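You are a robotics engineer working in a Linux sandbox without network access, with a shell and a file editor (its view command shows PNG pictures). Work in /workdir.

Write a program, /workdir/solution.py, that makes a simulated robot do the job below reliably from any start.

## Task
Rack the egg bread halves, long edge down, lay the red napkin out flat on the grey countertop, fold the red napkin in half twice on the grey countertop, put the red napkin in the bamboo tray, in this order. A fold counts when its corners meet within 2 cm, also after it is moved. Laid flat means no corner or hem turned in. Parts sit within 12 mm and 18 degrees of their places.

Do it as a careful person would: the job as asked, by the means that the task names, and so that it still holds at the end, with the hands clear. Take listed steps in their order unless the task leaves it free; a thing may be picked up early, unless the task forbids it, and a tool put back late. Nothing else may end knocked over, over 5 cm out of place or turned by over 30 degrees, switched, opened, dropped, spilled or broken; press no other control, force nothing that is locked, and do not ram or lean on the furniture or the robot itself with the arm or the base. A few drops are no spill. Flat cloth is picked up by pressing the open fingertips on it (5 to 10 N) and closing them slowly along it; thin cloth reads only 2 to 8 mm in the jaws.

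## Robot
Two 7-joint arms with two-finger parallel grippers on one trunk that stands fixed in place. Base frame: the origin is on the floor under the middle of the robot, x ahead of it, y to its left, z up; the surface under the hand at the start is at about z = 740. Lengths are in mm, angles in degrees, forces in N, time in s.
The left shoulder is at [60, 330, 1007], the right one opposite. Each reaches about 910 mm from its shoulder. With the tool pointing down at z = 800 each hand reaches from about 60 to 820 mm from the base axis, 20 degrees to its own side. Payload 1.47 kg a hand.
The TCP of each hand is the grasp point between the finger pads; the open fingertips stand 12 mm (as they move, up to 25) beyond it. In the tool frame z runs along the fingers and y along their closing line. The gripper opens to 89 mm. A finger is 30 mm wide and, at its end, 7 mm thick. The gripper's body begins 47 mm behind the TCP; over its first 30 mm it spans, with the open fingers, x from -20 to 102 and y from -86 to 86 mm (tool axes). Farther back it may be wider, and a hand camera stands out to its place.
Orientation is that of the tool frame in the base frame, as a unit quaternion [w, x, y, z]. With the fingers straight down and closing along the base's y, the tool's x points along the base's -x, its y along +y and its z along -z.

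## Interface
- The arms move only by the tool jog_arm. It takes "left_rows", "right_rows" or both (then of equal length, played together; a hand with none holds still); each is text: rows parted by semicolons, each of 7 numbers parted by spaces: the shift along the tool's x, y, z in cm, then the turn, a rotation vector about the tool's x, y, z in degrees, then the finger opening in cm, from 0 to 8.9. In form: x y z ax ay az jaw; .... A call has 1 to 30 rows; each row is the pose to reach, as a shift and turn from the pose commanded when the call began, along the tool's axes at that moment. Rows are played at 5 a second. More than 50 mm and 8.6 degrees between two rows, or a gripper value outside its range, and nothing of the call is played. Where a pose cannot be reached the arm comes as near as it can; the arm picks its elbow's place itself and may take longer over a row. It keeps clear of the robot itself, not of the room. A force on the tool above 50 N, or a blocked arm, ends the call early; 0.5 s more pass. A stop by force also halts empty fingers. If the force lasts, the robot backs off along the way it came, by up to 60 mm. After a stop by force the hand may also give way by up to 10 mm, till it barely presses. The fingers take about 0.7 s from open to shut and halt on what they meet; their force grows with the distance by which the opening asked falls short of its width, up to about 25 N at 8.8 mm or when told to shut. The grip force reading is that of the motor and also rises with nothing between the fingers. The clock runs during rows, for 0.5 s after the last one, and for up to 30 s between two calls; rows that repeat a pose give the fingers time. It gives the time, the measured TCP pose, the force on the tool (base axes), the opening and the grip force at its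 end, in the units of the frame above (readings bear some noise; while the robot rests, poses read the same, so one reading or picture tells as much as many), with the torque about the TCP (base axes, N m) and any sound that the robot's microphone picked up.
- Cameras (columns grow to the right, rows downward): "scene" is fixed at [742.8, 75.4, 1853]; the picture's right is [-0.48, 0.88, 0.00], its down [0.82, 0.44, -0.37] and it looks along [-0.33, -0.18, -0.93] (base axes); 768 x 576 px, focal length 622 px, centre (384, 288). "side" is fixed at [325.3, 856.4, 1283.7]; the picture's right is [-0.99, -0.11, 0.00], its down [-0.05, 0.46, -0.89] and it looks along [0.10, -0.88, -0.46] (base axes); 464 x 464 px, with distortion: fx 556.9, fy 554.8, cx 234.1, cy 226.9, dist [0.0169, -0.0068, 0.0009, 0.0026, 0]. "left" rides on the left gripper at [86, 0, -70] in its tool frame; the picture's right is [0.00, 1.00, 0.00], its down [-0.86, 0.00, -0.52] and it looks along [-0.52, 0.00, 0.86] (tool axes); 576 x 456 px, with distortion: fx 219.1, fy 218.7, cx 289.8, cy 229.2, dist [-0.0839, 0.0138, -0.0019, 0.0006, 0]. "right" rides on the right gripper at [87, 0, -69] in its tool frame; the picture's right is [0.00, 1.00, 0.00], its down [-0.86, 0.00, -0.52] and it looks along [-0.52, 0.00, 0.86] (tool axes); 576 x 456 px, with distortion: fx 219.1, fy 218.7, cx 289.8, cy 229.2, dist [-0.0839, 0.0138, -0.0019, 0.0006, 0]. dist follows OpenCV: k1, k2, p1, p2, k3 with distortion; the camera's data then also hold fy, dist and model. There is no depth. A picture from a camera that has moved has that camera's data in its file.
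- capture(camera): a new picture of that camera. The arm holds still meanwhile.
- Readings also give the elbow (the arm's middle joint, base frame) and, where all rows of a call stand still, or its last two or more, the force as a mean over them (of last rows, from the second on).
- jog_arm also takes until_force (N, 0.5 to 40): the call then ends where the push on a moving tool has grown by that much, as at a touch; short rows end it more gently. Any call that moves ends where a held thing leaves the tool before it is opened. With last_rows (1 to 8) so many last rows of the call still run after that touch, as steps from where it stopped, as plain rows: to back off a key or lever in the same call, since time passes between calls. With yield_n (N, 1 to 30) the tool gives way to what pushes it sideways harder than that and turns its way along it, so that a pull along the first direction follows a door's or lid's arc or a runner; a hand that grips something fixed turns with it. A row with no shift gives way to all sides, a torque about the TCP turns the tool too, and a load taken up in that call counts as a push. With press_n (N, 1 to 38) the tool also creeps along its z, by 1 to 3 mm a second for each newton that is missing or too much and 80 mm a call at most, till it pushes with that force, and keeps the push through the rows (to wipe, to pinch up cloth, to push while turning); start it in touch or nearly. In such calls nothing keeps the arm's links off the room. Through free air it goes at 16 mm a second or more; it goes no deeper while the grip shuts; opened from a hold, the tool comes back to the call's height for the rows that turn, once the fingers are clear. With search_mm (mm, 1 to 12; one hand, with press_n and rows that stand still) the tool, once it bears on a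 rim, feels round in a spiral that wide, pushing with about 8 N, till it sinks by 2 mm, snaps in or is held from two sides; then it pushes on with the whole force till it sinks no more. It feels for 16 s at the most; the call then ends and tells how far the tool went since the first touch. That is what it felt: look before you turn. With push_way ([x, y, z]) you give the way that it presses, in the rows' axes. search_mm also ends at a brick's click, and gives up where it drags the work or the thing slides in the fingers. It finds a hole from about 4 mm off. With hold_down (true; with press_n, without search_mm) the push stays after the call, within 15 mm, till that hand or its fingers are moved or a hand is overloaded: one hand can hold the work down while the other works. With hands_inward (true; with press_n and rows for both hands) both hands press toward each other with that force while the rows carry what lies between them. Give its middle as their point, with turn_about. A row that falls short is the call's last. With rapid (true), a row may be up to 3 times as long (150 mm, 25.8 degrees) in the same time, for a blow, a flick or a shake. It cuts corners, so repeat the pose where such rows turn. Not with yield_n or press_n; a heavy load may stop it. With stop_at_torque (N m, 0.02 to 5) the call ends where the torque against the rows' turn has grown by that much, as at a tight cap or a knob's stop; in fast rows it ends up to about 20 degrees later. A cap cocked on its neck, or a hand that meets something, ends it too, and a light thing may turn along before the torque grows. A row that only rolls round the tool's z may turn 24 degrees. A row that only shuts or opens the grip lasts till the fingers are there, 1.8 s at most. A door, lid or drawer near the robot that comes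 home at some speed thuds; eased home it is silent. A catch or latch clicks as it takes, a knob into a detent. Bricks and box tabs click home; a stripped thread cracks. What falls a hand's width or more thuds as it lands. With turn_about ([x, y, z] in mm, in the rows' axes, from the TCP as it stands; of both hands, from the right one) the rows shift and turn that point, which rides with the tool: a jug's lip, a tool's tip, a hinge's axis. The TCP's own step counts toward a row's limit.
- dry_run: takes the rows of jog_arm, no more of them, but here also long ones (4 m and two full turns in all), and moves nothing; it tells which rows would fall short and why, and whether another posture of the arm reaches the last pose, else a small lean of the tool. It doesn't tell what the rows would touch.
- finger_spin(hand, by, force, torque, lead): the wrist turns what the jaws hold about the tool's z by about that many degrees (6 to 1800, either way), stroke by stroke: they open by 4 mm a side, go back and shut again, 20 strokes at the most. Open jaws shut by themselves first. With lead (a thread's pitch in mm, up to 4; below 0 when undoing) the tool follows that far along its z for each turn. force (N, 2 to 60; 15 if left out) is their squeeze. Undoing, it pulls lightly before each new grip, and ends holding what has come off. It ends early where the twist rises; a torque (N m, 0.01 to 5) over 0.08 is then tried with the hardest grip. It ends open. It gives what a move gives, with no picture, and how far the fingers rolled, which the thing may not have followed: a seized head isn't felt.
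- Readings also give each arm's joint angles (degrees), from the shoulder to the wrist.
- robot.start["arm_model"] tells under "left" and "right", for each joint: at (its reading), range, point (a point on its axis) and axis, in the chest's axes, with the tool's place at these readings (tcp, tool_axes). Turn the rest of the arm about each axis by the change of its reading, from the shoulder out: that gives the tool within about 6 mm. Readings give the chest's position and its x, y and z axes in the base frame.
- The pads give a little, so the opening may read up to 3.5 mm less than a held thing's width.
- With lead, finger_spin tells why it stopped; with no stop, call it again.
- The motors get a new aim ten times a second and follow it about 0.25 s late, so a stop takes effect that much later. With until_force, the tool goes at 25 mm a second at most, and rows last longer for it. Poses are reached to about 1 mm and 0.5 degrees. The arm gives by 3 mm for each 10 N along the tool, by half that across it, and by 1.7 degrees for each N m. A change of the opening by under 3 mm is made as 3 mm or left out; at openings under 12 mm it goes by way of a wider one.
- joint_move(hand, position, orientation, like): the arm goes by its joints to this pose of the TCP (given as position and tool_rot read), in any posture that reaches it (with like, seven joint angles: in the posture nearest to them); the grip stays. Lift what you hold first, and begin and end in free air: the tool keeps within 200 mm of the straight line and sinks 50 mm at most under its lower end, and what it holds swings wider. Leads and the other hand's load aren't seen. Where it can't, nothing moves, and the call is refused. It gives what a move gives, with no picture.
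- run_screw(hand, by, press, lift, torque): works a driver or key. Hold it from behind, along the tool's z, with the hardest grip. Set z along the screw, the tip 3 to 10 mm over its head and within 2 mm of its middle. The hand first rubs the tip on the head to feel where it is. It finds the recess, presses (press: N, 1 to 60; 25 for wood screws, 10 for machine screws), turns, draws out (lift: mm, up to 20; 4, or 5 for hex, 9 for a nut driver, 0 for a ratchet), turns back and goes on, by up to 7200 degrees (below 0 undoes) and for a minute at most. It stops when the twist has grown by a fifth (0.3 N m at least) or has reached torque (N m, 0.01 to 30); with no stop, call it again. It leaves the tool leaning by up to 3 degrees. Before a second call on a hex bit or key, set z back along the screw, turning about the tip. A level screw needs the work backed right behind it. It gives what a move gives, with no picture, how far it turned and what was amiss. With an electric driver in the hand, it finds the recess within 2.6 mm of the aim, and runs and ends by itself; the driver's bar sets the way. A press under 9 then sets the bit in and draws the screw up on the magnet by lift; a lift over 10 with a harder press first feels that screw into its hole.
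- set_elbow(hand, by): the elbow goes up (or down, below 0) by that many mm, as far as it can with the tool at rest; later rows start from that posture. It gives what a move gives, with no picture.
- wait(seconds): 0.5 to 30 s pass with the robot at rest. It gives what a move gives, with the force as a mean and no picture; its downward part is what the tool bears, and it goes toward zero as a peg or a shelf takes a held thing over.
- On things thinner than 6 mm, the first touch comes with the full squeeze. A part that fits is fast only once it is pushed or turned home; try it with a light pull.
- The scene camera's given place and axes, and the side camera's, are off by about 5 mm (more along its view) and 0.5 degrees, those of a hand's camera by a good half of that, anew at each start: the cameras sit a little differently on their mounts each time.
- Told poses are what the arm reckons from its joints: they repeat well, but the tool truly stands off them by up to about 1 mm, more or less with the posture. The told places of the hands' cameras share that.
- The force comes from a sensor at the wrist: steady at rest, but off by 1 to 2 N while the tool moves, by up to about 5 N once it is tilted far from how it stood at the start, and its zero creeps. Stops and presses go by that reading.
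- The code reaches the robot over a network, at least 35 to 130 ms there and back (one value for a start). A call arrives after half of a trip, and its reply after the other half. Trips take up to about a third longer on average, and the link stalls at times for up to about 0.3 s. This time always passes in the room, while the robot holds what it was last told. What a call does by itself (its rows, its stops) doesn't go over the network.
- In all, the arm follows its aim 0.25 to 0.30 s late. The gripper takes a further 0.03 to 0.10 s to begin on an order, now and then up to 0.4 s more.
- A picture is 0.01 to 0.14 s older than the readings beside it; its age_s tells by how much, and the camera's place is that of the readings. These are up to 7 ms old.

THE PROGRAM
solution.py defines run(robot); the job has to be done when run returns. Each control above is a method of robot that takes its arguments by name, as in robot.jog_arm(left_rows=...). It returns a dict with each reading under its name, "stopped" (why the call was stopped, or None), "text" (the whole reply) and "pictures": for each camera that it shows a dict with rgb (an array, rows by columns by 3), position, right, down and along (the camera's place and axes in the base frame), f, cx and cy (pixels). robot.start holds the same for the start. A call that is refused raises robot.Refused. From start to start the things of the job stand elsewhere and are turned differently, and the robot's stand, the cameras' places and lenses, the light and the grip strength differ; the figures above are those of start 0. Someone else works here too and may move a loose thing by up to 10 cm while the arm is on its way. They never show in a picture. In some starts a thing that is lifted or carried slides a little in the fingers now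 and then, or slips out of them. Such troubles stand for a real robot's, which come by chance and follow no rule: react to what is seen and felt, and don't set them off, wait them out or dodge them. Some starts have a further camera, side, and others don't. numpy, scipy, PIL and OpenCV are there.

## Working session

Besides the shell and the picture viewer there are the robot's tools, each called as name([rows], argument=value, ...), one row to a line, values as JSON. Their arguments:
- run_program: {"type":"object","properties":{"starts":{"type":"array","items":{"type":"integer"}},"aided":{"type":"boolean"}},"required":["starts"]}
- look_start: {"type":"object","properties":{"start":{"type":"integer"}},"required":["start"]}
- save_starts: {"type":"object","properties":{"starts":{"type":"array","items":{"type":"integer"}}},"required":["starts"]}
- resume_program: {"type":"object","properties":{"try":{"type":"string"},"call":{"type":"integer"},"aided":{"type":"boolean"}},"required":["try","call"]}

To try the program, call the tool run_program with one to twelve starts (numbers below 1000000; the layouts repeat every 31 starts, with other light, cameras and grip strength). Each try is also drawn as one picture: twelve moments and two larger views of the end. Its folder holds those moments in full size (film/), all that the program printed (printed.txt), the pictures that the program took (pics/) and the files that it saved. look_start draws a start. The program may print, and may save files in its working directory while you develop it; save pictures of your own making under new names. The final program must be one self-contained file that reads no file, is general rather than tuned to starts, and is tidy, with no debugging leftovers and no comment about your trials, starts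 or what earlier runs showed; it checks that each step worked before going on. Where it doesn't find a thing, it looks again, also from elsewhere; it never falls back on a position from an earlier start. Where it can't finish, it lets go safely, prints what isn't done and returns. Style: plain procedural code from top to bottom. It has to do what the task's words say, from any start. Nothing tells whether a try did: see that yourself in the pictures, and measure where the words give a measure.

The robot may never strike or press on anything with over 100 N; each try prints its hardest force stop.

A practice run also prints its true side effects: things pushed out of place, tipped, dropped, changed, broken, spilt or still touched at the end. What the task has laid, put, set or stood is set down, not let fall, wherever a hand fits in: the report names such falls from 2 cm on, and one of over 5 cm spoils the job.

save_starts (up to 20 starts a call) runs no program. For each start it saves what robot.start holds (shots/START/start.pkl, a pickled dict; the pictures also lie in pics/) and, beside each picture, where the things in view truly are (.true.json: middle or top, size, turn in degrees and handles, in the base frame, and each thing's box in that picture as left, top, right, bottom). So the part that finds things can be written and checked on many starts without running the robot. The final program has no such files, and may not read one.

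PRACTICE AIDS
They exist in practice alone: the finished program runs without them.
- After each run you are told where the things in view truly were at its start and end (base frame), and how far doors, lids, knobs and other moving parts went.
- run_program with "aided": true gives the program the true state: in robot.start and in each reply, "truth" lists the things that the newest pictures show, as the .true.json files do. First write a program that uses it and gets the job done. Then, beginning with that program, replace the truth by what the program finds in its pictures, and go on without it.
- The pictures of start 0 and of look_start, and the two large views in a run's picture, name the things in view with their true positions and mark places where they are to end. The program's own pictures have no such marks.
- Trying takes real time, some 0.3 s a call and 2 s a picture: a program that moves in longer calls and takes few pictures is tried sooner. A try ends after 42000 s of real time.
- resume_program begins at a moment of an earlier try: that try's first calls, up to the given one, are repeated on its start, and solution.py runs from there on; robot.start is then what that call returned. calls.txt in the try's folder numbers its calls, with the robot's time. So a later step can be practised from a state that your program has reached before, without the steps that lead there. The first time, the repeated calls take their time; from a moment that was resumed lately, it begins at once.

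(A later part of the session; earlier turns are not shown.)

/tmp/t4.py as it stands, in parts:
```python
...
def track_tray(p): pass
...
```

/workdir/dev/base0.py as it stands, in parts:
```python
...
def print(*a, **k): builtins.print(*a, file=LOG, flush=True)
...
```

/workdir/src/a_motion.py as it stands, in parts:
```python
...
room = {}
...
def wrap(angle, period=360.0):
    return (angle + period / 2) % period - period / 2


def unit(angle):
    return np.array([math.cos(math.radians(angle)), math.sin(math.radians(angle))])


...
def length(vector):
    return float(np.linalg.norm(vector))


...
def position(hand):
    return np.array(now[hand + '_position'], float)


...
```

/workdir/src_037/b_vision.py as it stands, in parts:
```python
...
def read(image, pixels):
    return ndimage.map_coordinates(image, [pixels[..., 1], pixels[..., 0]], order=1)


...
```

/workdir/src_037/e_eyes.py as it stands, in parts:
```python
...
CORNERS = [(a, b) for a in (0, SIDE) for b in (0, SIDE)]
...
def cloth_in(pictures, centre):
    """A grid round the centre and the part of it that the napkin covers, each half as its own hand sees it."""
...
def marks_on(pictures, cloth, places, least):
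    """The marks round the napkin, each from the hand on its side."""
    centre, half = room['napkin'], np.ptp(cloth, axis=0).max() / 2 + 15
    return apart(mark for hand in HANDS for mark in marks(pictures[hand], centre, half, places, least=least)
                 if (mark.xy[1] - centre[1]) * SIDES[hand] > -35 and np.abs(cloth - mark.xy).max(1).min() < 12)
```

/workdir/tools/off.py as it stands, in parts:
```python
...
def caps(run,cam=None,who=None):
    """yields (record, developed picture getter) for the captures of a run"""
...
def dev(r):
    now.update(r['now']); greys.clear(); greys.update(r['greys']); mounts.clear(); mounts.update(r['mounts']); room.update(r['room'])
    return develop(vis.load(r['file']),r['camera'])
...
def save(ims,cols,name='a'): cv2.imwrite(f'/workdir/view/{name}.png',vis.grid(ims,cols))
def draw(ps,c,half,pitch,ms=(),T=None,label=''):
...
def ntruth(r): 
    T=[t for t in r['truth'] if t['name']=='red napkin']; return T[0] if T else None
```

```bash
cd /workdir; grep -n -B14 -A8 "STOP.*force\|STOP.*50" runs/038_start131/log.txt | cut -c1-330 | head -50; grep -h "  gap" runs/03[6-8]_*/log.txt | awk '{print $2,$3}' | sort -n | head -30 | tr '\n' ';'
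```

```text
42-41 221s t=64.9 pass_to_left joi hand=right |r [430,-142,893] y90 l0,-25 F[-0.7,-1.8,1.2] j49.3/12.2 q7=-95
43-42 227s t=66.3 pass_to_left jog  |l [430,-84,901] y-0 l-0,65 F[0.2,0.6,-0.2] j38.4/0.0 q7=-49
44-43 235s t=68.0 grip jog  |l [430,-83,900] y-0 l-0,65 F[0.9,2.0,-0.3] j17.1/12.0 q7=-48
45-44 244s t=70.1 pass_to_left jog  |r [431,-143,896] y90 l-0,-25 F[-0.3,-1.5,1.2] j63.5/0.1 q7=-95
46-45 249s t=71.1 pass_to_left jog  |r [430,-165,943] y90 l0,-25 F[-0.4,-1.9,1.1] j63.5/0.1 q7=-90
47-46 266s t=74.7 take_upright jog  |l [431,-84,901] y90 l-0,65 F[0.2,0.3,0.0] j16.7/11.8 q7=42 |r [430,-180,945] y90 l-0,-41 F[-0.4,-2.9,2.1] j36.9/0.0 q7=-110
48-47 271s t=75.8 take_upright jog  |r [431,-150,910] y90 l-0,-41 F[-0.9,-2.8,1.8] j36.9/0.0 q7=-115
49-48 279s t=77.6 grip jog  |r [431,-150,910] y90 l-0,-41 F[0.2,-2.7,2.0] j17.1/11.9 q7=-115
50-49 285s t=79.0 take_upright jog  |l [430,-84,901] y90 l-0,65 F[0.4,0.6,0.3] j38.4/0.0 q7=42
51-50 290s t=80.0 take_upright jog  |l [430,-28,927] y90 l-0,65 F[0.3,0.2,0.2] j38.4/0.0 q7=44
52-51 303s t=82.6 stand_in joi hand=right |r [786,-440,898] y40 l-12,-10 F[0.2,-0.3,0.0] j17.1/11.7 q7=-53
53-52 310s t=84.0 stand_in jog  |r [798,-430,868] y40 l-12,-10 F[0.3,-0.5,0.0] j17.1/12.0 q7=-52
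54-53 311s t=None stand_in cap camera=right nap [[488,-86,741],[437,0,755],[553,21,741],[614,-151,741]] 0.33
55-54 317s t=85.2 stand_in jog  |r [810,-421,862] y41 l-12,-10 F[0.2,-0.5,-0.2] j17.1/11.7 q7=-52
56:55 335s t=89.2 stand_in jog until_force=3 |r [810,-422,813] y41 l-12,-10 F[0.3,-0.5,0.7] j17.1/12.0 q7=-52 STOP stopped in row 16 (right hand): the force on the tool changed by as much as was asked; the
57-56 341s t=90.4 let_stand jog  |r [810,-422,814] y41 l-12,-10 F[0.1,-1.3,1.2] j24.5/0.0 q7=-52
58-57 347s t=92.0 let_stand jog  |r [804,-426,887] y41 l-12,-10 F[0.4,-0.3,0.2] j24.5/0.1 q7=-52
59-58 348s t=None let_stand cap camera=right nap [[488,-86,741],[437,0,755],[553,21,741],[614,-151,741]] 0.33
60-  seen -3 true -1 0 0 90
61-59 359s t=95.5 rack_breads jog  |l [430,89,981] y-0 l0,65 F[0.3,0.3,0.1] j38.4/0.0 q7=-38
62-60 366s t=97.6 pick_bread joi hand=right |r [576,-271,890] y79 l-0,-0 F[-0.1,0.3,0.1] j24.5/0.0 q7=-72
63-61 370s t=98.8 pick_bread jog  |r [577,-270,840] y79 l-0,-0 F[-0.2,0.2,0.1] j63.5/0.0 q7=-71
64-62 371s t=None pick_bread cap camera=right nap [[488,-86,741],[437,0,755],[553,21,741],[614,-151,741]] 0.33
--
70-68 406s t=107.2 pass_to_left joi hand=right |r [430,-141,893] y90 l0,-25 F[-0.7,-1.9,1.0] j49.3/12.0 q7=-94
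71-69 413s t=108.6 pass_to_left jog  |l [430,-83,901] y0 l-0,65 F[0.2,0.3,0.3] j38.4/0.0 q7=-48
72-70 421s t=110.3 grip jog  |l [430,-84,901] y0 l-0,65 F[0.3,0.1,0.6] j16.7/11.9 q7=-48
73-71 426s t=111.5 pass_to_left jog  |r [430,-141,893] y90 l0,-25 F[-0.5,-1.6,1.3] j63.5/0.1 q7=-94
74-72 430s t=112.5 pass_to_left jog  |r [430,-164,943] y90 l0,-25 F[0.0,-1.7,1.1] j63.5/0.0 q7=-89
75-73 445s t=116.1 take_upright jog  |l [430,-83,901] y90 l0,65 F[0.2,0.0,0.2] j16.7/12.3 q7=42 |r [430,-185,940] y90 l0,-47 F[-1.3,-3.7,2.1] j36.9/0.0 q7=-118
76-74 449s t=117.3 take_upright jog  |r [429,-153,909] y90 l0,-47 F[-0.9,-3.7,1.9] j36.9/0.1 q7=-123
77-75 456s t=119.2 grip jog  |r [430,-153,909] y90 l0,-47 F[1.1,-2.9,2.4] j17.1/12.0 q7=-123
78-76 460s t=120.4 take_upright jog  |l [430,-83,901] y90 l0,65 F[0.3,0.3,0.1] j38.4/0.1 q7=42
79-77 463s t=121.4 take_upright jog  |l [429,-29,927] y90 l-0,65 F[0.2,0.0,0.2] j38.4/0.0 q7=44
80-78 472s t=124.0 stand_in joi hand=right |r [797,-463,898] y41 l-17,-14 F[0.3,-0.7,-0.4] j17.1/12.3 q7=-58
81-79 476s t=125.2 stand_in jog  |r [813,-449,868] y41 l-17,-13 F[0.3,-1.2,-0.2] j17.1/12.0 q7=-57
82-80 477s t=None stand_in cap camera=right nap [[488,-86,741],[437,0,755],[553,21,741],[614,-151,741]] 0.33
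83-81 482s t=126.5 stand_in jog  |r [822,-439,861] y40 l-17,-14 F[0.6,-0.5,-0.2] j17.1/12.2 q7=-56
84:82 490s t=129.3 stand_in jog until_force=3 |r [822,-441,825] y40 l-18,-13 F[0.7,-1.1,0.5] j17.1/12.6 q7=-57 STOP stopped in row 11 (right hand): the force on the tool changed by as much as was asked; the
85-##   in 2 short 16 tilt 22 1
86-83 494s t=130.5 let_stand jog  |r [822,-441,826] y40 l-18,-13 F[0.9,-1.2,2.0] j24.5/0.0 q7=-57
87-84 499s t=132.3 let_stand jog  |r [814,-446,898] y40 l-18,-13 F[0.4,-1.0,0.1] j24.5/0.1 q7=-55
88-85 500s t=None let_stand cap camera=right nap [[488,-86,741],[437,0,755],[553,21,741],[614,-151,741]] 0.33
89-  seen -3 true -1 2 0 90
90-86 506s t=135.6 rack_breads jog  |l [430,89,981] y0 l-0,65 F[0.1,0.3,0.1] j38.4/0.1 q7=-38
91-87 510s t=137.5 pick_bread joi hand=right |r [757,-195,890] y19 l-2,-1 F[0.0,0.3,0.3] j24.5/0.1 q7=-7
92-88 513s t=138.7 pick_bread jog  |r [758,-195,839] y19 l-2,-1 F[0.0,0.3,-0.3] j64.5/0.1 q7=-7
--
101-97 555s t=150.9 pass_to_left joi hand=right |r [430,-141,893] y90 l0,-25 F[-0.5,-1.4,1.2] j49.3/12.3 q7=-95
102-98 560s t=152.3 pass_to_left jog  |l [430,-84,901] y-0 l-0,65 F[0.4,0.5,0.5] j38.4/0.0 q7=-49
99 101;105 119;108 107;110 120;119 255;124 204;127 125;130 127;130 255;131 220;132 187;134 188;138 136;139 134;141 153;144 239;148 153;150 153;150 187;151 188;152 204;152 267;157 151;158 188;159 188;159 190;161 300;162 239;165 171;167 170;
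```

```bash
cd /workdir; for s in 130 131 134 137 139 140 143 147 149 150 151 154; do echo "== $s"; grep "^##" runs/038_start$s/log.txt | cut -c4-170; done
```

```text
== 130
  in 2 short 9 tilt 0 0
  lost 0 45.2 38.4 stopped (right hand): the held thing lef
  lost 0 63.6 12.9 None
  in 3 short 31 tilt 0 0
  in 3 short 33 tilt 0 0
bread 0 234.3
flat 0.4 +2 0.99 [90, 88, 90, 90] (328, 745)
half 338 170 [0.89, 0.89] [3, 4]
  M [2.0, 2.7] E 3.1
  hang 2.7 3.1 [28. 24. 28. 33.]
quarter 8 (172, 171, ([-3.0, -7.0], 0.91)) -3 17 [[-1,2,1],[-3,7,1],[2,2,3],[1,-10,0]]
  edge 4.8
  TRAY NOT SEEN 0.0
  SHORT of end [-24.27007161 152.15286883  36.59228906] stopped in row 8 (right hand): the arm was blocked; the commanded pose is now the measured one
TRAY empty
elbow (102, 'tow_to_tray')
== 131
  in 2 short 16 tilt 22 1
  in 3 short 33 tilt 24 6
  in 3 short 5 tilt 24 5
bread 0 181.9
  again [0.0]
flat 0.33 +1 0.57 +2 0.88 -2 0.97 [87, 85, 84, 79] (319, 746)
half 338 170 [0.88, 0.81] [2, 8]
  M [1.9, 2.5] E 2.8
  hang 2.5 2.8 [36. 22. 29. 44.]
quarter 33 (204, 173, ([-0.0, -1.0], 0.72)) -2 21 [[-9,-8,0],[3,9,0],[-2,8,1],[8,-8,8]]
  MOVED
quarter 22 (180, 170, ([1.0, -22.0], 0.86)) 2 21 [[-9,-8,0],[3,9,0],[-2,8,1],[8,-8,8]]
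EXC TimeoutError('cap') [('take_edge', 1477), ('dwell', 232), ('play', 181), ('f', 1691)]
== 134
bread 0 204.2
flat 0.36 +1 0.97 [89, 88, 87, 87] (327, 742)
half 338 168 [0.85, 0.9] [3, 5]
  M [2.0, 2.0, 3.2] E 3.2
  hang 2.5 3.2 [25. 22. 33. 31.]
quarter 12 (175, 171, ([-0.0, -12.0], 0.92)) 2 20 [[0,2,0],[-3,10,0],[2,0,2],[0,-10,0]]
  edge 4.0
TRAY [ 3. -7.] 0 0.96 6 (177, 170, ([0.0, -6.0], 0.93)) true 10 [[78,72,2],[76,76,2],[80,70,3],[80,67,1]] [ 2. -6.] 761.0
== 137
bread 0 189.2
flat 0.36 +1 0.88 -2 0.99 [85, 86, 87, 86] (329, 741)
half 338 168 [0.83, 0.89] [1, 4]
  M [2.0, 4.0] E 2.6
  hang 4.0 2.6 [26. 26. 31. 34.]
quarter 11 (172, 172, ([1.0, -11.0], 0.91)) 0 14 [[-2,2,0],[1,6,1],[1,-1,3],[0,-8,0]]
  edge 3.6
TRAY [-2. -8.] 0 0.98 3 (174, 170, ([0.0, -3.0], 0.93)) true 5 [[77,73,2],[80,75,3],[77,73,4],[76,72,1]] [-2. -6.] 761.0
elbow (97, 'rack_breads')
== 139
  in 3 short 32 tilt 0 0
bread 0 181.3
flat 0.35 +1 0.57 +2 0.99 [92, 88, 86, 89] (326, 744)
half 340 171 [0.9, 0.81] [6, 6]
  M [4.7] E 3.6
  hang 4.7 3.6 [30. 22. 21. 28.]
quarter 8 (173, 173, ([-4.0, -7.0], 0.92)) -3 17 [[7,-9,0],[-4,4,1],[-1,5,2],[-1,-1,5]]
  edge 2.5
  TRAY NOT SEEN 0.0
TRAY [-13.  -8.] 3 0.95 7 (178, 168, ([-4.0, -3.0], 0.93)) true 11 [[66,71,1],[58,79,2],[60,80,3],[61,74,6]] [-12.  -6.] 765.0
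elbow (107, 'view_tray')
== 140
bread 0 177.2
flat 0.24 +1 0.88 +2 0.98 [86, 88, 86, 79] (323, 745)
half 338 172 [0.89, 0.85] [6, 9]
  M [2.1, 2.3, 2.3, 3.6] E 2.9
  hang 3.6 2.9 [25. 10. 44. 57.]
quarter 18 (189, 174, ([-3.0, -12.0], 0.77)) -6 56 [[-18,-18,0],[0,35,0],[6,-1,0],[12,-17,0]]
EXC TimeoutError('cap') [('move_to_tray', 1614), ('take_edge', 1478), ('play', 181), ('f', 1691)]
== 143
  pick 0 45.2
bread 0 180.8
flat 0.34 +1 0.78 -2 0.8 W 0.82 W 0.79 W 0.82 +2 0.98 [90, 74, 89, 85] (322, 741)
half 337 168 [0.86, 0.9] [3, 4]
  M [2.0, 2.8] E 2.8
EXC TimeoutError('cap') [('together', 1043), ('move', 223), ('play', 181), ('f', 1691)]
== 147
bread 0 191.3
flat 0.27 +1 0.95 -2 0.98 [90, 75, 89, 88] (322, 751)
half 342 169 [0.82, 0.87] [2, 17]
  M [3.2] E 3.2
  hang 3.2 2.8 [31. 28. 36. 49.]
quarter 9 (174, 171, ([-4.0, -8.0], 0.92)) -5 19 [[2,2,0],[-2,8,0],[0,2,3],[0,-12,0]]
  edge 3.6
TRAY [-3. -7.] 0 0.97 6 (177, 168, ([-1.0, -4.0], 0.93)) true 8 [[79,73,2],[76,74,2],[77,71,3],[76,66,1]] [-1. -5.] 760.0
elbow (106, 'lower_into_tray')
== 149
  in 2 short 6 tilt 10 0
  in 3 short 6 tilt 16 0
bread 0 191.3
  one hand right [ 480. -314.]
  again [0.0]
  again [0.7]
flat 0.34 0.74 +2 0.98 [89, 88, 86, 91] (329, 743)
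half 342 171 [0.88, 0.87] [3, 5]
  M [2.0, 4.1] E 2.7
  hang 4.1 2.4 [10.  7. 22. 21.]
quarter 16 (182, 178, ([-0.0, -16.0], 0.91)) -1 23 [[-6,5,0],[-7,9,0],[11,-6,1],[2,-9,0]]
  edge 0.0
quarter 22 (190, 185, ([-4.0, -22.0], 0.86)) -6 35 [[-7,8,0],[-8,12,0],[14,-14,2],[0,-6,0]]
  edge 0.0
EXC TimeoutError('cap') [('view_napkin', 958), ('move', 223), ('play', 181), ('f', 1691)]
== 150
  pick 5 44.9
  in 2 short 33 tilt 0 0
bread 0 194.6
flat 0.3 -2 0.52 +2 0.84 +2 0.99 -2 0.99 [88, 86, 90, 89] (332, 743)
half 341 172 [0.88, 0.89] [2, 5]
  M [2.9] E 2.9
EXC TimeoutError('cap') [('together', 1043), ('move', 223), ('play', 181), ('f', 1691)]
elbow (96, 'rack_breads')
== 151
bread 0 190.7
flat 0.31 +2 0.97 [90, 86, 88, 88] (330, 743)
half 342 168 [0.78, 0.91] [8, 9]
  M [2.0, 2.8] E 2.8
  hang 2.8 2.8 [16. 15. 22. 28.]
quarter 12 (174, 172, ([-0.0, -12.0], 0.9)) -1 23 [[-1,5,0],[-4,9,0],[5,-1,2],[1,-13,0]]
  edge 4.5
  TRAY NOT SEEN 0.0
TRAY [-2. -8.] 2 0.97 8 (179, 170, ([-2.0, -5.0], 0.93)) true 14 [[75,79,2],[72,81,2],[78,76,4],[77,68,1]] [-3. -4.] 762.0
== 154
  no pick
  in 3 short 52 tilt -14 1
  in 3 short 53 tilt -14 1
bread 0 242.1
flat 0.37 +1 0.89 -2 0.94 W 0.91 +2 0.98 [83, 83, 87, 90] (331, 742)
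half 338 170 [0.82, 0.85] [3, 4]
  M [4.4] E 3.2
  hang 4.4 3.2 [26. 23. 23. 24.]
quarter 6 (171, 171, ([-4.0, -4.0], 0.94)) -2 14 [[4,-10,0],[-2,4,1],[0,4,3],[-2,2,4]]
EXC TimeoutError('cap') [('move_to_tray', 1614), ('take_edge', 1471), ('repose', 245), ('f', 1691)]
```

```bash
cd /workdir; for d in $(ls -d runs/03[0-8]_start*); do grep -E "^## +(M |hang|quarter|half|relay|again2)" $d/log.txt | cut -c4-150 | tr '\n' '|' | sed "s#^#$(basename $d) #" | grep quarter | sed 's/  */ /g' | cut -c1-260; echo; done | grep -v '^$'
```

```text
030_start36 quarter 171 170 true 17 [[564,47,742],[563,55,741],[564,54,743],[567,38,741]]| hang 3.6 [[532,-87,809],[531,-78,806],[541,-73,812],[535,-100,809]]|
033_start60 half 339 168 [0.8, 0.9] [4, 9]| M [4.5] E 2.8|quarter [172. 169.] -8 (0.84, [-0.0, -2.0]) 18 [[1,4,6],[1,-12,0],[1,6,0],[-4,3,4]]|
033_start64 half 340 172 [0.85, 0.87] [2, 3]| M [2.8] E 2.8|quarter [170. 187.] -9 (0.6, [-6.0, 6.0]) 29 [[2,11,0],[2,-8,3],[2,-15,1],[-7,13,0]]|half 340 169 [0.84, 0.88] [4, 4]| M [2.0, 2.4, 2.8] E 4.4|quarter [172. 170.] -8 (0.84, [-4.0, -6.0]) 10 [[3,0,1],[
033_start65 half 338 170 [0.88, 0.88] [2, 5]| M [2.1, 1.5, 2.9] E 2.9|quarter [172. 172.] -2 (0.78, [-1.0, -6.0]) 14 [[-2,2,1],[0,5,2],[2,2,3],[0,-9,0]]|
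033_start66 half 342 172 [0.78, 0.73] [9, 12]| M [2.0, 4.0] E 3.2|quarter [176. 176.] -3 (0.73, [-1.0, -4.0]) 19 [[-3,7,2],[0,5,2],[6,-9,6],[-4,-4,0]]|half 338 171 [0.76, 0.89] [5, 6]| M [4.0] E 12.8|quarter [196. 184.] -2 [] 52 [[19,-12,0],[-13,5,0],[-21,21,3
033_start67 half 338 168 [0.85, 0.85] [2, 3]| M [3.2] E 11.6|quarter [235. 219.] -9 [] 148 [[-49,-12,0],[-48,56,0],[32,-5,0],[65,-39,0]]|half 338 170 [0.87, 0.87] [4, 4]| M [2.0, 2.3, 9.9, 2.9] E 12.8|quarter [170. 173.] -7 (0.69, [-4.0, 2.0]) 28 [[10,-5,0],[-
033_start68 half 341 171 [0.87, 0.9] [2, 6]| M [2.9] E 2.9|quarter [182. 177.] -4 (0.68, [1.0, -6.0]) 25 [[-8,9,0],[-2,8,0],[11,-7,0],[-2,-9,0]]|quarter [181. 184.] -4 (0.63, [2.0, -9.0]) 25 [[-7,9,0],[-2,8,0],[10,-10,0],[-2,-8,0]]|half 342 170 [0.9, 0.83] [8,
033_start69 half 338 172 [0.89, 0.86] [3, 7]| M [4.1] E 3.3|quarter [171. 173.] -8 (0.74, [-3.0, -4.0]) 12 [[4,-6,0],[-5,2,0],[1,4,1],[0,2,4]]|
033_start72 half 340 171 [0.91, 0.87] [1, 4]| M [2.7] E 2.7|quarter [175. 170.] -9 (0.8, [-6.0, -3.0]) 18 [[2,3,0],[0,1,4],[2,-10,0],[-4,7,0]]|
033_start78 half 340 168 [0.79, 0.89] [5, 8]|half 340 170 [0.81, 0.89] [5, 5]| M [5.6, 2.0, 2.3, 2.3, 2.0, 3.6] E 7.9|quarter [183. 183.] -3 (0.83, [-2.0, 0.0]) 41 [[10,11,0],[-11,11,1],[-5,5,2],[7,-26,0]]|quarter [185. 183.] -4 (0.82, [-2.0, 0.0]) 41 [[10,11,
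033_start87 half 342 171 [0.9, 0.76] [4, 8]| M [2.9] E 3.1|quarter [171. 171.] -10 (0.76, [-2.0, 2.0]) 12 [[2,-6,0],[-5,4,0],[1,2,1],[1,0,3]]|
033_start89 half 338 168 [0.84, 0.9] [5, 9]| M [4.8] E 2.9|quarter [174. 168.] -5 (0.82, [-2.0, -2.0]) 12 [[-1,2,0],[-2,4,1],[4,2,1],[0,-8,0]]|
034_start67 hang side [-19, 5, 25, -12] far [-1, -2, -2, 5] z [32, 30, 47, 49] 3.2 2.9|quarter [174. 174.] -10 (0.71, [-4.0, 0.0]) 29 [[-6,10,0],[-2,8,0],[2,-2,2],[4,-16,0]]|
035_start67 hang side [-10, 11, 21, -22] far [3, 2, -5, 0] z [17, 19, 33, 30] 3.2 2.9|quarter [168. 138.] 0 [] 32 [[-3,11,0],[-2,10,0],[2,-1,3],[2,-21,0]]|hang side [11, 10, -2, -20] far [-4, 0, 4, 1] z [1, 2, 4, 1] 87.6 0.0|quarter [174. 146.] -13 (0.66, [-12
036_start67 hang side [-13, 9, 17, -14] far [0, 0, -5, 4] z [22, 22, 34, 34] 3.2 2.9|quarter [175. 172.] -6 (0.72, [-2.0, -2.0]) 19 [[-3,6,0],[2,8,1],[2,-4,3],[0,-10,0]]|hang side [5, 10, 17, -32] far [1, -7, 5, 1] z [10, 8, 24, 14] 87.3 4.3|quarter [168. 169.
037_start100 half 342 170 [0.84, 0.76] [5, 6]| M [2.7] E 3.1| hang 2.7 3.1 [40. 29. 31. 36.]|quarter 9 (175, 173, ([0.0, -9.0], 0.94)) -5 17 [[-4,-10,0],[-6,6,0],[5,5,0],[5,-1,3]]|
037_start101 half 340 174 [0.88, 0.64] [5, 8]| M [3.2] E 3.2| hang 3.2 2.8 [39. 28. 33. 42.]|quarter 14 (176, 173, ([2.0, -14.0], 0.92)) -5 16 [[0,-6,0],[-7,8,0],[4,4,1],[2,-6,3]]| hang 88.0 3.6 [18. 8. 13. 15.]|quarter 9 (170, 169, ([-7.0, -5.0], 0.9)) -1 41 
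037_start102 half 336 168 [0.87, 0.9] [3, 5]|half 338 170 [0.88, 0.87] [3, 7]| M [2.1, 1.6, 3.9] E 3.1| hang 3.9 3.1 [23. 26. 26. 25.]|quarter 7 (178, 168, ([-3.0, -5.0], 0.91)) -3 12 [[-2,1,1],[1,0,1],[6,-1,2],[-6,-1,0]]|
037_start106 half 342 170 [0.84, 0.91] [2, 4]| M [1.9, 3.0] E 3.0| hang 3.0 3.0 [29. 27. 36. 34.]|quarter 8 (171, 171, ([-1.0, -8.0], 0.92)) -2 14 [[-1,2,1],[-3,6,1],[1,-2,2],[3,-7,0]]|half 340 170 [0.88, 0.87] [6, 34]| M [3.0] E 3.0| hang 3.0 3.0 [24. 23. 30.
037_start108 half 340 172 [0.89, 0.68] [8, 9]| M [4.3] E 3.1| hang 4.3 3.1 [26. 22. 22. 31.]|quarter 9 (176, 169, ([-0.0, -9.0], 0.88)) -3 14 [[3,-6,0],[-5,5,0],[0,5,1],[2,-3,4]]| hang 88.0 1.6 [3. 1. 1. 1.]|quarter 22 (173, 171, ([-21.0, -4.0], 0.91)) 3 29 [[
037_start109 half 338 169 [0.79, 0.85] [8, 17]| M [3.1] E 2.7| hang 3.1 2.7 [24. 24. 43. 39.]|quarter 15 (175, 173, ([1.0, -15.0], 0.89)) -2 24 [[-3,9,0],[3,10,0],[2,-8,16],[-1,-10,0]]| hang 87.6 4.0 [ 1. 1. 19. 10.]|quarter 14 (174, 174, ([1.0, -14.0], 0.91))
037_start116 half 336 172 [0.89, 0.89] [3, 5]| M [2.7] E 2.7| hang 2.7 2.7 [26. 22. 32. 33.]|quarter 10 (177, 172, ([-3.0, -10.0], 0.91)) -4 13 [[-3,2,0],[0,6,1],[5,-2,3],[-1,-7,0]]| hang 87.6 3.6 [ 6. 2. 11. 9.]|quarter 11 (176, 171, ([-7.0, -8.0], 0.91)) 3 2
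037_start117 half 338 170 [0.86, 0.89] [2, 8]| M [3.0] E 3.0| hang 3.0 3.0 [24. 24. 29. 33.]|quarter 8 (176, 171, ([-1.0, -8.0], 0.91)) -3 13 [[-4,4,1],[1,4,2],[4,-1,3],[-2,-8,0]]|
037_start119 half 340 172 [0.83, 0.92] [3, 5]| M [2.4, 4.4] E 2.0| M E 2.0| M E 2.0|half 340 170 [0.88, 0.92] [4, 5]| M [2.9] E 3.3| hang 2.9 3.3 [21. 21. 25. 20.]|quarter 6 (174, 174, ([-1.0, -6.0], 0.93)) -1 16 [[2,2,0],[4,1,3],[0,-9,0],[-6,5,0]]|
037_start123 half 340 171 [0.89, 0.8] [5, 5]| M [2.0, 3.2] E 2.8| hang 2.4 2.8 [23. 5. 44. 55.]|quarter 99 (200, 171, []) -6 66 [[-10,5,0],[-23,29,0],[15,-11,0],[17,-23,0]]|half 338 172 [0.88, 0.86] [3, 24]| M [2.0, 2.4, 4.8] E 2.0| M E 2.0| M E 2.0|
037_start99 half 340 172 [0.86, 0.91] [4, 6]| M [2.0, 4.8] E 2.8| hang 4.8 2.8 [23. 24. 27. 28.]|quarter 5 (174, 170, ([-1.0, -5.0], 0.92)) 0 8 [[-1,2,1],[0,3,2],[3,-1,3],[-1,-5,0]]|half 341 171 [0.71, 0.87] [1, 9]| M [2.8] E 2.8| hang 2.8 2.8 [32. 41. 27. 24.
038_start130 half 338 170 [0.89, 0.89] [3, 4]| M [2.0, 2.7] E 3.1| hang 2.7 3.1 [28. 24. 28. 33.]|quarter 8 (172, 171, ([-3.0, -7.0], 0.91)) -3 17 [[-1,2,1],[-3,7,1],[2,2,3],[1,-10,0]]|
038_start131 half 338 170 [0.88, 0.81] [2, 8]| M [1.9, 2.5] E 2.8| hang 2.5 2.8 [36. 22. 29. 44.]|quarter 33 (204, 173, ([-0.0, -1.0], 0.72)) -2 21 [[-9,-8,0],[3,9,0],[-2,8,1],[8,-8,8]]|quarter 22 (180, 170, ([1.0, -22.0], 0.86)) 2 21 [[-9,-8,0],[3,9,0],[-2,8,
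038_start134 half 338 168 [0.85, 0.9] [3, 5]| M [2.0, 2.0, 3.2] E 3.2| hang 2.5 3.2 [25. 22. 33. 31.]|quarter 12 (175, 171, ([-0.0, -12.0], 0.92)) 2 20 [[0,2,0],[-3,10,0],[2,0,2],[0,-10,0]]|
038_start137 half 338 168 [0.83, 0.89] [1, 4]| M [2.0, 4.0] E 2.6| hang 4.0 2.6 [26. 26. 31. 34.]|quarter 11 (172, 172, ([1.0, -11.0], 0.91)) 0 14 [[-2,2,0],[1,6,1],[1,-1,3],[0,-8,0]]|
038_start139 half 340 171 [0.9, 0.81] [6, 6]| M [4.7] E 3.6| hang 4.7 3.6 [30. 22. 21. 28.]|quarter 8 (173, 173, ([-4.0, -7.0], 0.92)) -3 17 [[7,-9,0],[-4,4,1],[-1,5,2],[-1,-1,5]]|
038_start140 half 338 172 [0.89, 0.85] [6, 9]| M [2.1, 2.3, 2.3, 3.6] E 2.9| hang 3.6 2.9 [25. 10. 44. 57.]|quarter 18 (189, 174, ([-3.0, -12.0], 0.77)) -6 56 [[-18,-18,0],[0,35,0],[6,-1,0],[12,-17,0]]|
038_start147 half 342 169 [0.82, 0.87] [2, 17]| M [3.2] E 3.2| hang 3.2 2.8 [31. 28. 36. 49.]|quarter 9 (174, 171, ([-4.0, -8.0], 0.92)) -5 19 [[2,2,0],[-2,8,0],[0,2,3],[0,-12,0]]|
038_start149 half 342 171 [0.88, 0.87] [3, 5]| M [2.0, 4.1] E 2.7| hang 4.1 2.4 [10. 7. 22. 21.]|quarter 16 (182, 178, ([-0.0, -16.0], 0.91)) -1 23 [[-6,5,0],[-7,9,0],[11,-6,1],[2,-9,0]]|quarter 22 (190, 185, ([-4.0, -22.0], 0.86)) -6 35 [[-7,8,0],[-8,12,0],[1
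038_start151 half 342 168 [0.78, 0.91] [8, 9]| M [2.0, 2.8] E 2.8| hang 2.8 2.8 [16. 15. 22. 28.]|quarter 12 (174, 172, ([-0.0, -12.0], 0.9)) -1 23 [[-1,5,0],[-4,9,0],[5,-1,2],[1,-13,0]]|
038_start154 half 338 170 [0.82, 0.85] [3, 4]| M [4.4] E 3.2| hang 4.4 3.2 [26. 23. 23. 24.]|quarter 6 (171, 171, ([-4.0, -4.0], 0.94)) -2 14 [[4,-10,0],[-2,4,1],[0,4,3],[-2,2,4]]|
```

```bash
cd /workdir; ls dev runs | tr '\n' ' ' | cut -c1-3000; ls runs/038_start147 runs/038_start147/film | head -40; grep -n "fold_again\|take_ridge\|together" runs/038_start147/log.txt | tail -22 | cut -c1-250
```

```text
dev: b1.py b2.py base0.py d1.py d2.py d3.py d4.py d5.py e1.py e10.py e11.py e12.py e13.py e14.py e15.py e16.py e2.py e3.py e4.py e5.py e6.py e7.py e8.py e9.py f1.py f_base.py g1.py lib1.py lib2.py t1.py  runs: 003_start25 004_start0 005_start0 006_start0 007_start0 008_start0 009_start0 010_start0 011_start0 012_start0 013_start0 013_start1 013_start2 013_start3 013_start4 013_start5 014_start0 014_start124 014_start155 014_start186 014_start217 014_start248 014_start279 014_start31 014_start310 014_start341 014_start62 014_start93 015_start0 015_start124 015_start155 015_start186 015_start217 015_start248 015_start279 015_start31 015_start310 015_start341 015_start62 015_start93 016_start0 016_start124 016_start155 016_start186 016_start217 016_start248 016_start279 016_start31 016_start310 016_start341 016_start62 016_start93 017_start0 017_start124 017_start155 017_start186 017_start217 017_start248 017_start279 017_start31 017_start310 017_start341 017_start62 017_start93 018_start0 018_start124 018_start155 018_start186 018_start217 018_start248 018_start279 018_start31 018_start310 018_start341 018_start62 018_start93 019_start0 019_start124 019_start155 019_start186 019_start217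 019_start248 019_start279 019_start31 019_start310 019_start341 019_start62 019_start93 020_start0 020_start124 020_start155 020_start186 020_start217 020_start248 020_start279 020_start31 020_start310 020_start341 020_start62 020_start93 021_start0 021_start124 021_start155 021_start186 021_start217 021_start248 021_start279 021_start31 021_start310 021_start341 021_start62 021_start93 022_start248 023_start0 023_start124 023_start155 023_start186 023_start217 023_start248 023_start279 023_start31 023_start310 023_start341 023_start62 023_start93 024_start0 024_start23 025_start1 025_start10 025_start15 025_start18 025_start19 025_start20 025_start25 025_start27 025_start29 025_start30 025_start6 025_start7 026_start1 026_start10 026_start16 026_start19 026_start20 026_start23 026_start27 026_start29 026_start6 027_start1 027_start10 027_start14 027_start16 027_start2 027_start20 027_start23 027_start25 027_start3 027_start4 027_start5 027_start7 028_start1 028_start10 028_start11 028_start14 028_start16 028_start2 028_start20 028_start25 028_start3 028_start5 028_start7 028_start8 029_start32 029_start33 029_start34 029_start36 029_start38 029_start39 029_start41 029_start42 029_start45 029_start47 029_start51 029_start56 030_start36 031_start32 031_start33 031_start35 031_start37 031_start39 031_start40 031_start42 031_start43 031_start44 031_start47 031_start51 031_start56 032_start32 032_start33 032_start35 032_start37 032_start39 032_start40 032_start42 032_start43 032_start46 032_start48 032_start51 032_start58 033_start60 033_start64 033_start65 033_start66 033_start67 033_start68 033_start69 033_start70 033_start72 033_start78 033_start87 033_start89 034_start67 035_start67 036_start67 037_start100 037_start101 037_start102 037_start106 037_start108 037_st
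runs/038_start147:
calls.txt
caps.pkl
film
film.png
log.txt
pics
printed.txt
solution.py

runs/038_start147/film:
00_0s.png
01_23s.png
02_42s.png
03_66s.png
04_95s.png
05_124s.png
06_147s.png
07_188s.png
08_232s.png
09_293s.png
10_350s.png
11_412s.png
145:138 1103s t=228.8 together jog  |l [670,184,767] y0 l-0,0 F[0.1,-1.6,0.2] j1.6/23.5 q7=16 |r [671,-33,769] y0 l0,-0 F[0.6,1.3,2.2] j1.6/23.6 q7=30
163:155 1332s t=259.9 together jog  |l [650,191,1110] y-0 l-25,-0 F[0.2,-0.4,0.3] j2.0/23.9 q7=18 |r [650,-41,1110] y0 l-25,-0 F[0.0,0.2,0.2] j2.0/23.6 q7=34
167:158 1402s t=264.9 together jog  |l [811,194,1109] y0 l-31,1 F[0.1,-0.2,0.3] j2.0/24.3 q7=12 |r [810,-45,1110] y-0 l-42,-6 F[0.1,-0.2,-0.1] j2.0/23.9 q7=29
168:159 1475s t=270.3 together jog  |l [369,195,767] y-0 l-0,0 F[-0.1,-2.4,0.2] j2.0/24.0 q7=23 |r [370,-44,766] y0 l-0,-0 F[0.3,2.1,0.1] j2.0/24.0 q7=46
192:179 1697s t=300.0 together jog  |l [654,228,944] y90 l-0,0 F[-0.3,0.1,0.1] j2.0/23.7 q7=98 |r [655,-77,946] y-90 l-0,-0 F[-0.3,0.2,-0.1] j2.0/23.9 q7=112
193:180 1771s t=305.4 together jog  |l [395,228,773] y90 l-25,0 F[0.2,0.1,0.7] j2.0/23.8 q7=39 |r [395,-77,772] y-90 l-25,0 F[0.2,-0.1,0.2] j2.0/24.2 q7=173
195:182 1797s t=308.4 together jog  |l [375,228,870] y90 l-10,0 F[-0.3,0.3,0.2] j18.0/0.1 q7=72 |r [375,-77,870] y-90 l-10,0 F[-0.1,0.3,0.6] j18.0/0.0 q7=128
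203:189 1839s t=320.6 fold_again joi hand=right |r [587,75,900] y-0 l8,0 F[-0.1,-0.3,0.0] j88.0/0.0 q7=37
204:190 1855s t=326.3 fold_again joi hand=left |l [402,76,880] y180 l0,-0 F[-0.1,0.2,0.3] j88.0/0.1 q7=-144
214:199 2015s t=338.8 fold_again jog  |l [372,79,800] y178 l-15,0 F[-0.1,0.2,0.4] j3.2/24.3 q7=-114 |r [542,75,850] y-0 l8,0 F[0.0,0.0,0.4] j88.0/0.1 q7=39
215:200 2017s t=None fold_again cap camera=right nap [[531,-59,741],[534,206,741],[535,203,742],[523,-46,750]] 0.41
216:201 2036s t=340.1 take_ridge jog  |r [445,79,830] y-0 l12,-0 F[0.0,-0.3,0.2] j49.6/0.1 q7=43
217:202 2057s t=341.2 take_ridge jog  |r [445,79,791] y-0 l12,-0 F[-0.2,-0.2,0.4] j49.6/0.0 q7=42
218:203 2203s t=349.8 take_ridge jog  |r [486,78,777] y-0 l4,0 F[-0.2,-0.2,0.6] j7.2/0.2 q7=45
219:204 2224s t=351.0 take_ridge jog  |r [486,78,777] y-0 l4,0 F[-0.2,-0.2,0.6] j3.2/19.6 q7=44
221:205 2257s t=352.8 together jog  |l [372,79,869] y180 l-22,0 F[-0.2,0.3,0.3] j3.2/23.7 q7=-111 |r [486,78,860] y-0 l-3,-0 F[0.0,0.1,0.2] j2.8/19.1 q7=48
222:206 2299s t=355.0 together jog  |l [402,195,941] y-180 l-22,-0 F[0.0,0.2,0.3] j3.2/24.1 q7=-137 |r [517,195,932] y-0 l-3,-0 F[-0.3,-0.3,0.5] j2.8/20.0 q7=52
223:207 2301s t=None fold_again cap camera=right nap [[558,180,771],[549,196,768],[552,200,776],[554,173,789]] 0.08
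225:208 2384s t=358.9 together jog  |l [402,-65,780] y180 l-22,-42 F[-1.0,0.4,0.9] j2.8/24.1 q7=-95 |r [518,-66,780] y0 l-3,-42 F[0.0,0.0,0.0] j2.8/19.8 q7=-35 ELBOW 115
226:209 2402s t=360.1 fold_again jog  |l [402,-64,780] y180 l-22,-42 F[-1.1,0.3,0.9] j26.0/0.0 q7=-95 |r [518,-66,780] y0 l-3,-42 F[0.1,-0.2,0.0] j26.0/0.1 q7=-35 ELBOW 115
227:210 2417s t=361.6 together jog  |l [402,-109,834] y180 l-22,-40 F[-1.2,0.2,1.0] j26.0/0.1 q7=-100 |r [518,-108,836] y-0 l-3,-35 F[0.7,0.1,0.5] j26.0/0.1 q7=-23 ELBOW 127
228:211 2426s t=364.6 fold_again jog  |l [382,61,940] y-140 l-0,0 F[-0.2,0.1,0.7] j26.0/0.0 q7=-101 |r [538,-107,921] y-0 l0,-0 F[0.1,-0.1,0.0] j26.0/0.0 q7=30
```

```bash
cd /workdir; grep -h TRUTHMOVE runs/0[23]*/log.txt | cut -c1-140 | sort | uniq | head -20; grep -H "^## flat" runs/03[3-8]*/log.txt | sed 's#runs/##; s#/log.txt:## #' 2>/dev/null | head -0; for d in runs/03[3-8]_*; do grep "^## flat" $d/log.txt | sed "s#^\#\# flat#$(basename $d)#"; done | cut -c1-150
```

```text
## TRUTHMOVE toast rack [823.0, -426.0, 761.0] 41.0 [790.0, -369.0, 761.0] 51.0 185.7
033_start60 0.31 +1 0.56 -2 0.88 +1 0.78 -2 0.98 W 0.98 W 0.98 +2 0.99 [89, 85, 88, 81] (329, 741)
033_start64 0.36 +1 0.71 -2 0.98 [91, 86, 88, 86] (328, 742)
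033_start64 0.27 +1 0.23 +1 0.56 -2 0.93 +2 0.97 [87, 85, 86, 87] (329, 742)
033_start64 0.25 +2 0.66 -1 0.67 +2 0.85 -2 0.91 W 0.98 [85, 80, 83, 82] (325, 742)
033_start64 0.29 +0 0.38 -0 0.55 +0 0.71 -0 0.67 +1 0.72 +2 0.74 -2 0.82 +2 0.96 -2 0.98 [88, 87, 86, 85] (326, 744)
033_start64 0.27 +2 0.3 -1 0.32 +1 0.78 -2 0.94 W 0.95 +2 0.97 [83, 87, 86, 79] (327, 743)
033_start65 0.3 +1 0.94 +2 0.98 [89, 87, 87, 86] (331, 749)
033_start66 0.33 +1 0.82 -2 0.98 [88, 80, 85, 88] (322, 745)
033_start66 0.27 +1 0.54 -1 0.76 +1 0.76 -2 0.29 +1 0.39 -0 0.45 +1 0.77 +2 0.95 -2 0.97 W 0.92 +2 1.0 [91, 86, 88, 86] (331, 744)
033_start66 0.28 +1 0.59 -1 0.64 +2 0.77 +2 0.77 +2 0.79 -2 0.99 W 0.95 +2 0.98 [82, 86, 90, 86] (325, 745)
033_start67 0.32 +2 0.95 -2 0.99 [88, 87, 78, 87] (329, 741)
033_start67 0.33 +2 0.23 -1 0.39 +2 0.95 -2 0.94 +2 0.98 [89, 86, 88, 86] (328, 743)
033_start67 0.26 +1 0.5 -1 0.58 +2 0.96 +2 0.98 [89, 85, 90, 88] (328, 742)
033_start68 0.38 +2 0.98 [91, 88, 88, 87] (329, 748)
033_start68 0.27 -1 0.31 +2 0.45 -2 0.8 +2 0.98 [86, 84, 89, 86] (326, 741)
033_start68 0.28 +1 0.36 -1 0.74 +2 0.97 [83, 86, 89, 80] (321, 747)
033_start69 0.33 +1 0.64 +1 0.77 -2 0.97 +2 0.99 [86, 89, 89, 85] (332, 741)
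033_start72 0.36 +1 0.81 -2 0.86 W 0.86 W 0.83 +2 0.99 [89, 87, 91, 89] (329, 741)
033_start78 0.24 +1 0.88 -2 0.99 [88, 85, 88, 89] (330, 743)
033_start78 0.49 -2 0.5 -1 0.39 +2 0.97 +2 1.0 [91, 88, 88, 88] (332, 741)
033_start78 0.27 +1 0.18 -0 0.35 +0 0.63 +0 0.62 -0 0.68 +1 0.94 -2 0.96 +1 0.98 -2 1.0 [87, 90, 87, 82] (327, 741)
033_start87 0.34 0.84 +2 0.98 [91, 91, 87, 88] (329, 744)
033_start89 0.31 +2 0.98 [89, 88, 92, 91] (331, 743)
037_start100 0.33 +1 0.63 +2 0.92 -2 1.0 [91, 78, 89, 88] (328, 742)
037_start101 0.3 +1 0.73 -2 0.98 [90, 89, 86, 87] (325, 745)
037_start102 0.34 +2 0.98 [91, 86, 88, 90] (328, 748)
037_start102 0.49 +2 0.98 [89, 89, 88, 83] (327, 747)
037_start106 0.36 +1 0.93 -2 0.98 [85, 86, 86, 87] (330, 741)
037_start106 0.34 +1 0.46 -2 0.7 +1 0.66 +1 0.71 -2 0.95 W 0.94 +2 0.98 [89, 88, 87, 89] (328, 744)
037_start108 0.35 +1 0.88 +2 0.99 [89, 89, 83, 85] (330, 743)
037_start108 0.26 -2 0.31 +1 0.27 -0 0.56 +1 0.59 -2 0.94 +1 0.73 -2 0.98 W 0.98 +2 0.98 [84, 89, 83, 78] (329, 743)
037_start109 0.24 +1 0.9 -2 1.0 [90, 86, 79, 87] (322, 754)
037_start109 0.26 +1 0.57 +2 0.97 +2 0.99 [91, 88, 88, 89] (328, 751)
037_start112 0.34 +1 0.78 -2 0.78 W 0.79 W 0.79 +2 0.86 +2 0.99 [84, 88, 90, 84] (324, 754)
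037_start112 0.51 +2 0.55 -2 0.98 +2 0.98 [89, 83, 89, 86] (327, 742)
037_start116 0.27 +1 0.66 +2 0.98 [87, 87, 87, 86] (330, 741)
037_start117 0.37 +2 0.98 [89, 89, 89, 90] (330, 744)
037_start119 0.3 -2 0.63 +2 0.97 -2 0.99 [90, 85, 91, 88] (328, 743)
037_start119 0.44 -2 0.53 -2 0.5 +2 0.98 [89, 86, 90, 85] (328, 742)
037_start123 0.37 +1 0.91 +2 0.98 [91, 87, 86, 80] (331, 741)
037_start123 0.27 +1 0.32 -1 0.6 +2 0.97 [87, 89, 84, 77] (320, 752)
037_start99 0.38 +2 0.98 [90, 87, 91, 90] (328, 745)
037_start99 0.37 +0 0.6 -1 0.78 +2 0.94 -2 0.99 [88, 89, 85, 88] (329, 745)
038_start130 0.4 +2 0.99 [90, 88, 90, 90] (328, 745)
038_start131 0.33 +1 0.57 +2 0.88 -2 0.97 [87, 85, 84, 79] (319, 746)
038_start134 0.36 +1 0.97 [89, 88, 87, 87] (327, 742)
038_start137 0.36 +1 0.88 -2 0.99 [85, 86, 87, 86] (329, 741)
038_start139 0.35 +1 0.57 +2 0.99 [92, 88, 86, 89] (326, 744)
038_start140 0.24 +1 0.88 +2 0.98 [86, 88, 86, 79] (323, 745)
038_start143 0.34 +1 0.78 -2 0.8 W 0.82 W 0.79 W 0.82 +2 0.98 [90, 74, 89, 85] (322, 741)
038_start147 0.27 +1 0.95 -2 0.98 [90, 75, 89, 88] (322, 751)
038_start149 0.34 0.74 +2 0.98 [89, 88, 86, 91] (329, 743)
038_start150 0.3 -2 0.52 +2 0.84 +2 0.99 -2 0.99 [88, 86, 90, 89] (332, 743)
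038_start151 0.31 +2 0.97 [90, 86, 88, 88] (330, 743)
038_start154 0.37 +1 0.89 -2 0.94 W 0.91 +2 0.98 [83, 83, 87, 90] (331, 742)
```

```bash
cd /workdir; cat > /tmp/c1.py <<'E'
exec(open('/workdir/tools/off.py').read())
ims=[]
for run in ['038_start131','038_start140','038_start143','038_start147','037_start109','037_start123','038_start137','038_start154']:
    R=caps(run); i=min(k for k,r in enumerate(R) if r['who']=='aim_at')
    ps={r['camera']:dev(r) for r in R[i-2:i]}; T=np.array(ntruth(R[i-1])['own_corners'],float)
    c=T.mean(0)[:2]; room['napkin']=c
    pts,cl=cloth_in(ps,c); cs=marks_on(ps,pts[cl][:,:2],CORNERS,0.7)
    w=min(cs[:4],key=lambda m:m.score); h='left' if w.xy[1]>c[1] else 'right'
    t=T[np.linalg.norm(T[:,:2]-w.xy,axis=1).argmin()]
    ims.append(draw([ps[h]],w.xy+15*(unit(w.yaw)+unit(w.yaw+90)),50,0.33,[w],[t],f'{run[-3:]} {w.score:.2f} d{length(t[:2]-w.xy):.0f} z{t[2]-740:.0f}'))
save(ims,4)
E
python3 /tmp/c1.py
```

```text
(no output)
```

View /workdir/view/a.png

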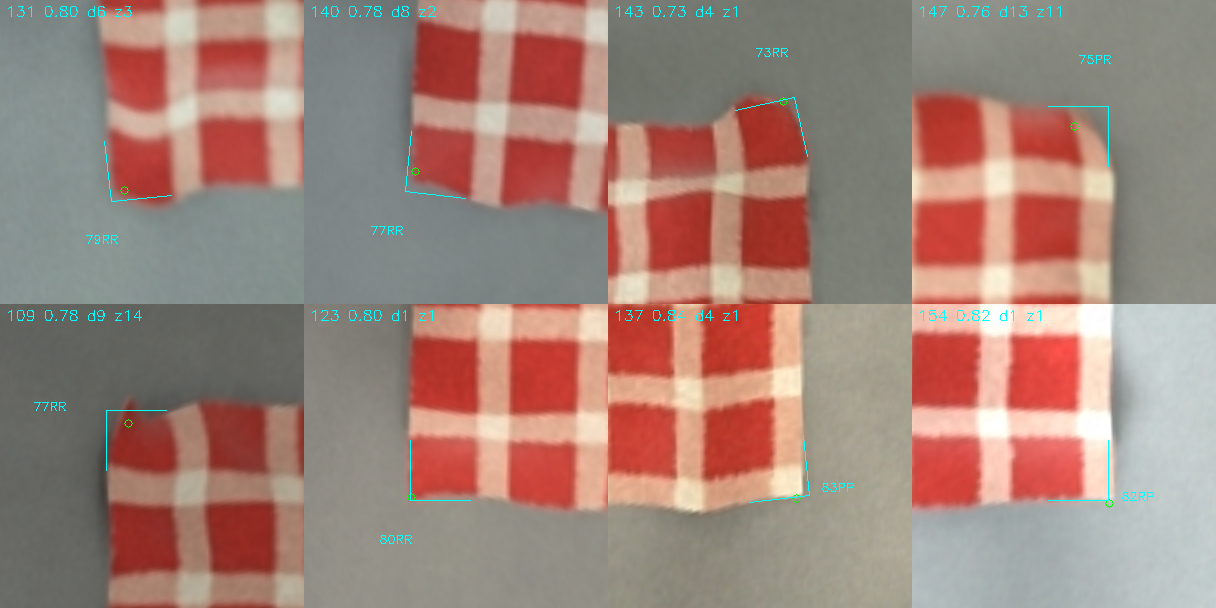

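```bash
cd /workdir; cat > /tmp/c2.py <<'E'
exec(open('/workdir/tools/off.py').read())
for s in (130,131,134,137,139,140,143,147,149,150,151,154):
    R=caps(f'038_start{s}')
    T=[t for r in R for t in r['truth'] if t['name']=='bamboo tray'][0]; c=np.array(T['centre'][:2])
    out=[('survey',(R[0]['room']['tray'][0]-c).round(1).tolist(),round(wrap(R[0]['room']['tray'][1]-T['yaw'],90),1))]
    for r in R:
        if r['who'] in('lower_into_tray','view_tray'):
            p=dev(r); log=say=lambda *a:None
            ok=track_tray(p); out.append((r['who'][:5],ok,(room['tray'][0]-c).round(1).tolist(),round(wrap(room['tray'][1]-T['yaw'],90),1)))
    print(s,*out)
ims=[]
for s in (149,147,134,151):
  for r in caps(f'038_start{s}',who='take_edge')[:1]:
    p=dev(r); T=np.array(ntruth(r)['own_corners'],float); c=position('right')[:2]+(0,70)
    im=draw([p],c,130,0.65,[],T,str(s)); cv2.circle(im,(int(200+70/.65),200),3,(255,0,0),-1); ims.append(im)
save(ims,4)
E
python3 /tmp/c2.py; grep -n "take_edge" runs/038_start149/log.txt | cut -c1-200 | head -9
```

```text
130 ('survey', [-2.5, 3.9], np.float64(-1.2)) ('lower', False, [-2.5, 3.9], np.float64(-1.2)) ('view_', np.True_, [1.1, -4.3], np.float64(-0.5))
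131 ('survey', [-0.2, -0.8], np.float64(0.0))
134 ('survey', [-0.2, -1.2], np.float64(0.4)) ('lower', np.True_, [3.4, -3.6], np.float64(-0.8)) ('view_', np.True_, [0.5, 3.4], np.float64(0.0))
137 ('survey', [-3.1, -1.6], np.float64(0.1)) ('lower', np.True_, [0.9, -3.6], np.float64(-1.0)) ('view_', np.True_, [-0.6, 1.3], np.float64(-0.2))
139 ('survey', [-2.8, 0.4], np.float64(0.4)) ('lower', False, [-2.8, 0.4], np.float64(0.4)) ('view_', np.True_, [-1.2, 3.1], np.float64(-0.4))
140 ('survey', [-1.5, -2.2], np.float64(-0.4))
143 ('survey', [-1.8, 1.1], np.float64(-0.1))
147 ('survey', [-1.6, 1.2], np.float64(-0.2)) ('lower', np.True_, [2.1, -2.9], np.float64(-1.0)) ('view_', np.True_, [0.6, 3.4], np.float64(0.1))
149 ('survey', [-4.2, -3.1], np.float64(-0.5))
150 ('survey', [1.5, -5.7], np.float64(0.4))
151 ('survey', [-1.9, -1.9], np.float64(0.9)) ('lower', False, [-1.9, -1.9], np.float64(0.9)) ('view_', np.True_, [-0.8, 1.2], np.float64(0.5))
154 ('survey', [-1.4, -4.1], np.float64(0.8))
264:241 2797s t=425.3 take_edge joi hand=right |r [479,-72,900] y-1 l0,0 F[0.0,0.2,0.0] j88.4/0.0 q7=33
265:242 2799s t=426.5 take_edge jog  |r [479,-72,825] y-0 l-0,-0 F[0.2,0.3,0.2] j30.3/0.0 q7=32
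266:243 2800s t=None take_edge cap camera=right nap [[553,99,741],[552,103,741],[570,88,742],[561,85,741]] 0.27
268:244 2809s t=427.9 take_edge jog  |r [478,-72,772] y-1 l0,0 F[-0.1,0.3,0.1] j30.3/0.0 q7=32
269:245 2827s t=429.1 take_edge jog press_n=6 |r [480,-71,768] y-1 l-0,-0 F[-0.5,0.2,5.6] j30.3/0.2 q7=32 T[0.09,-0.05,-0.03]
270:246 2938s t=436.6 take_edge jog press_n=6 |r [481,-59,766] y-1 l-0,0 F[0.3,0.3,5.1] j0.0/22.5 q7=34 T[0.02,0.02,-0.02]
271:247 2956s t=438.3 take_edge jog  |r [479,-60,768] y-1 l0,0 F[0.1,0.3,0.3] j0.0/22.6 q7=34
273:248 2970s t=439.7 take_edge jog  |r [479,-60,768] y-1 l0,0 F[0.0,0.1,0.6] j25.8/0.1 q7=34
274:249 2979s t=441.1 take_edge jog  |r [479,-73,819] y-1 l0,0 F[0.0,0.4,0.3] j25.8/0.1 q7=33
```

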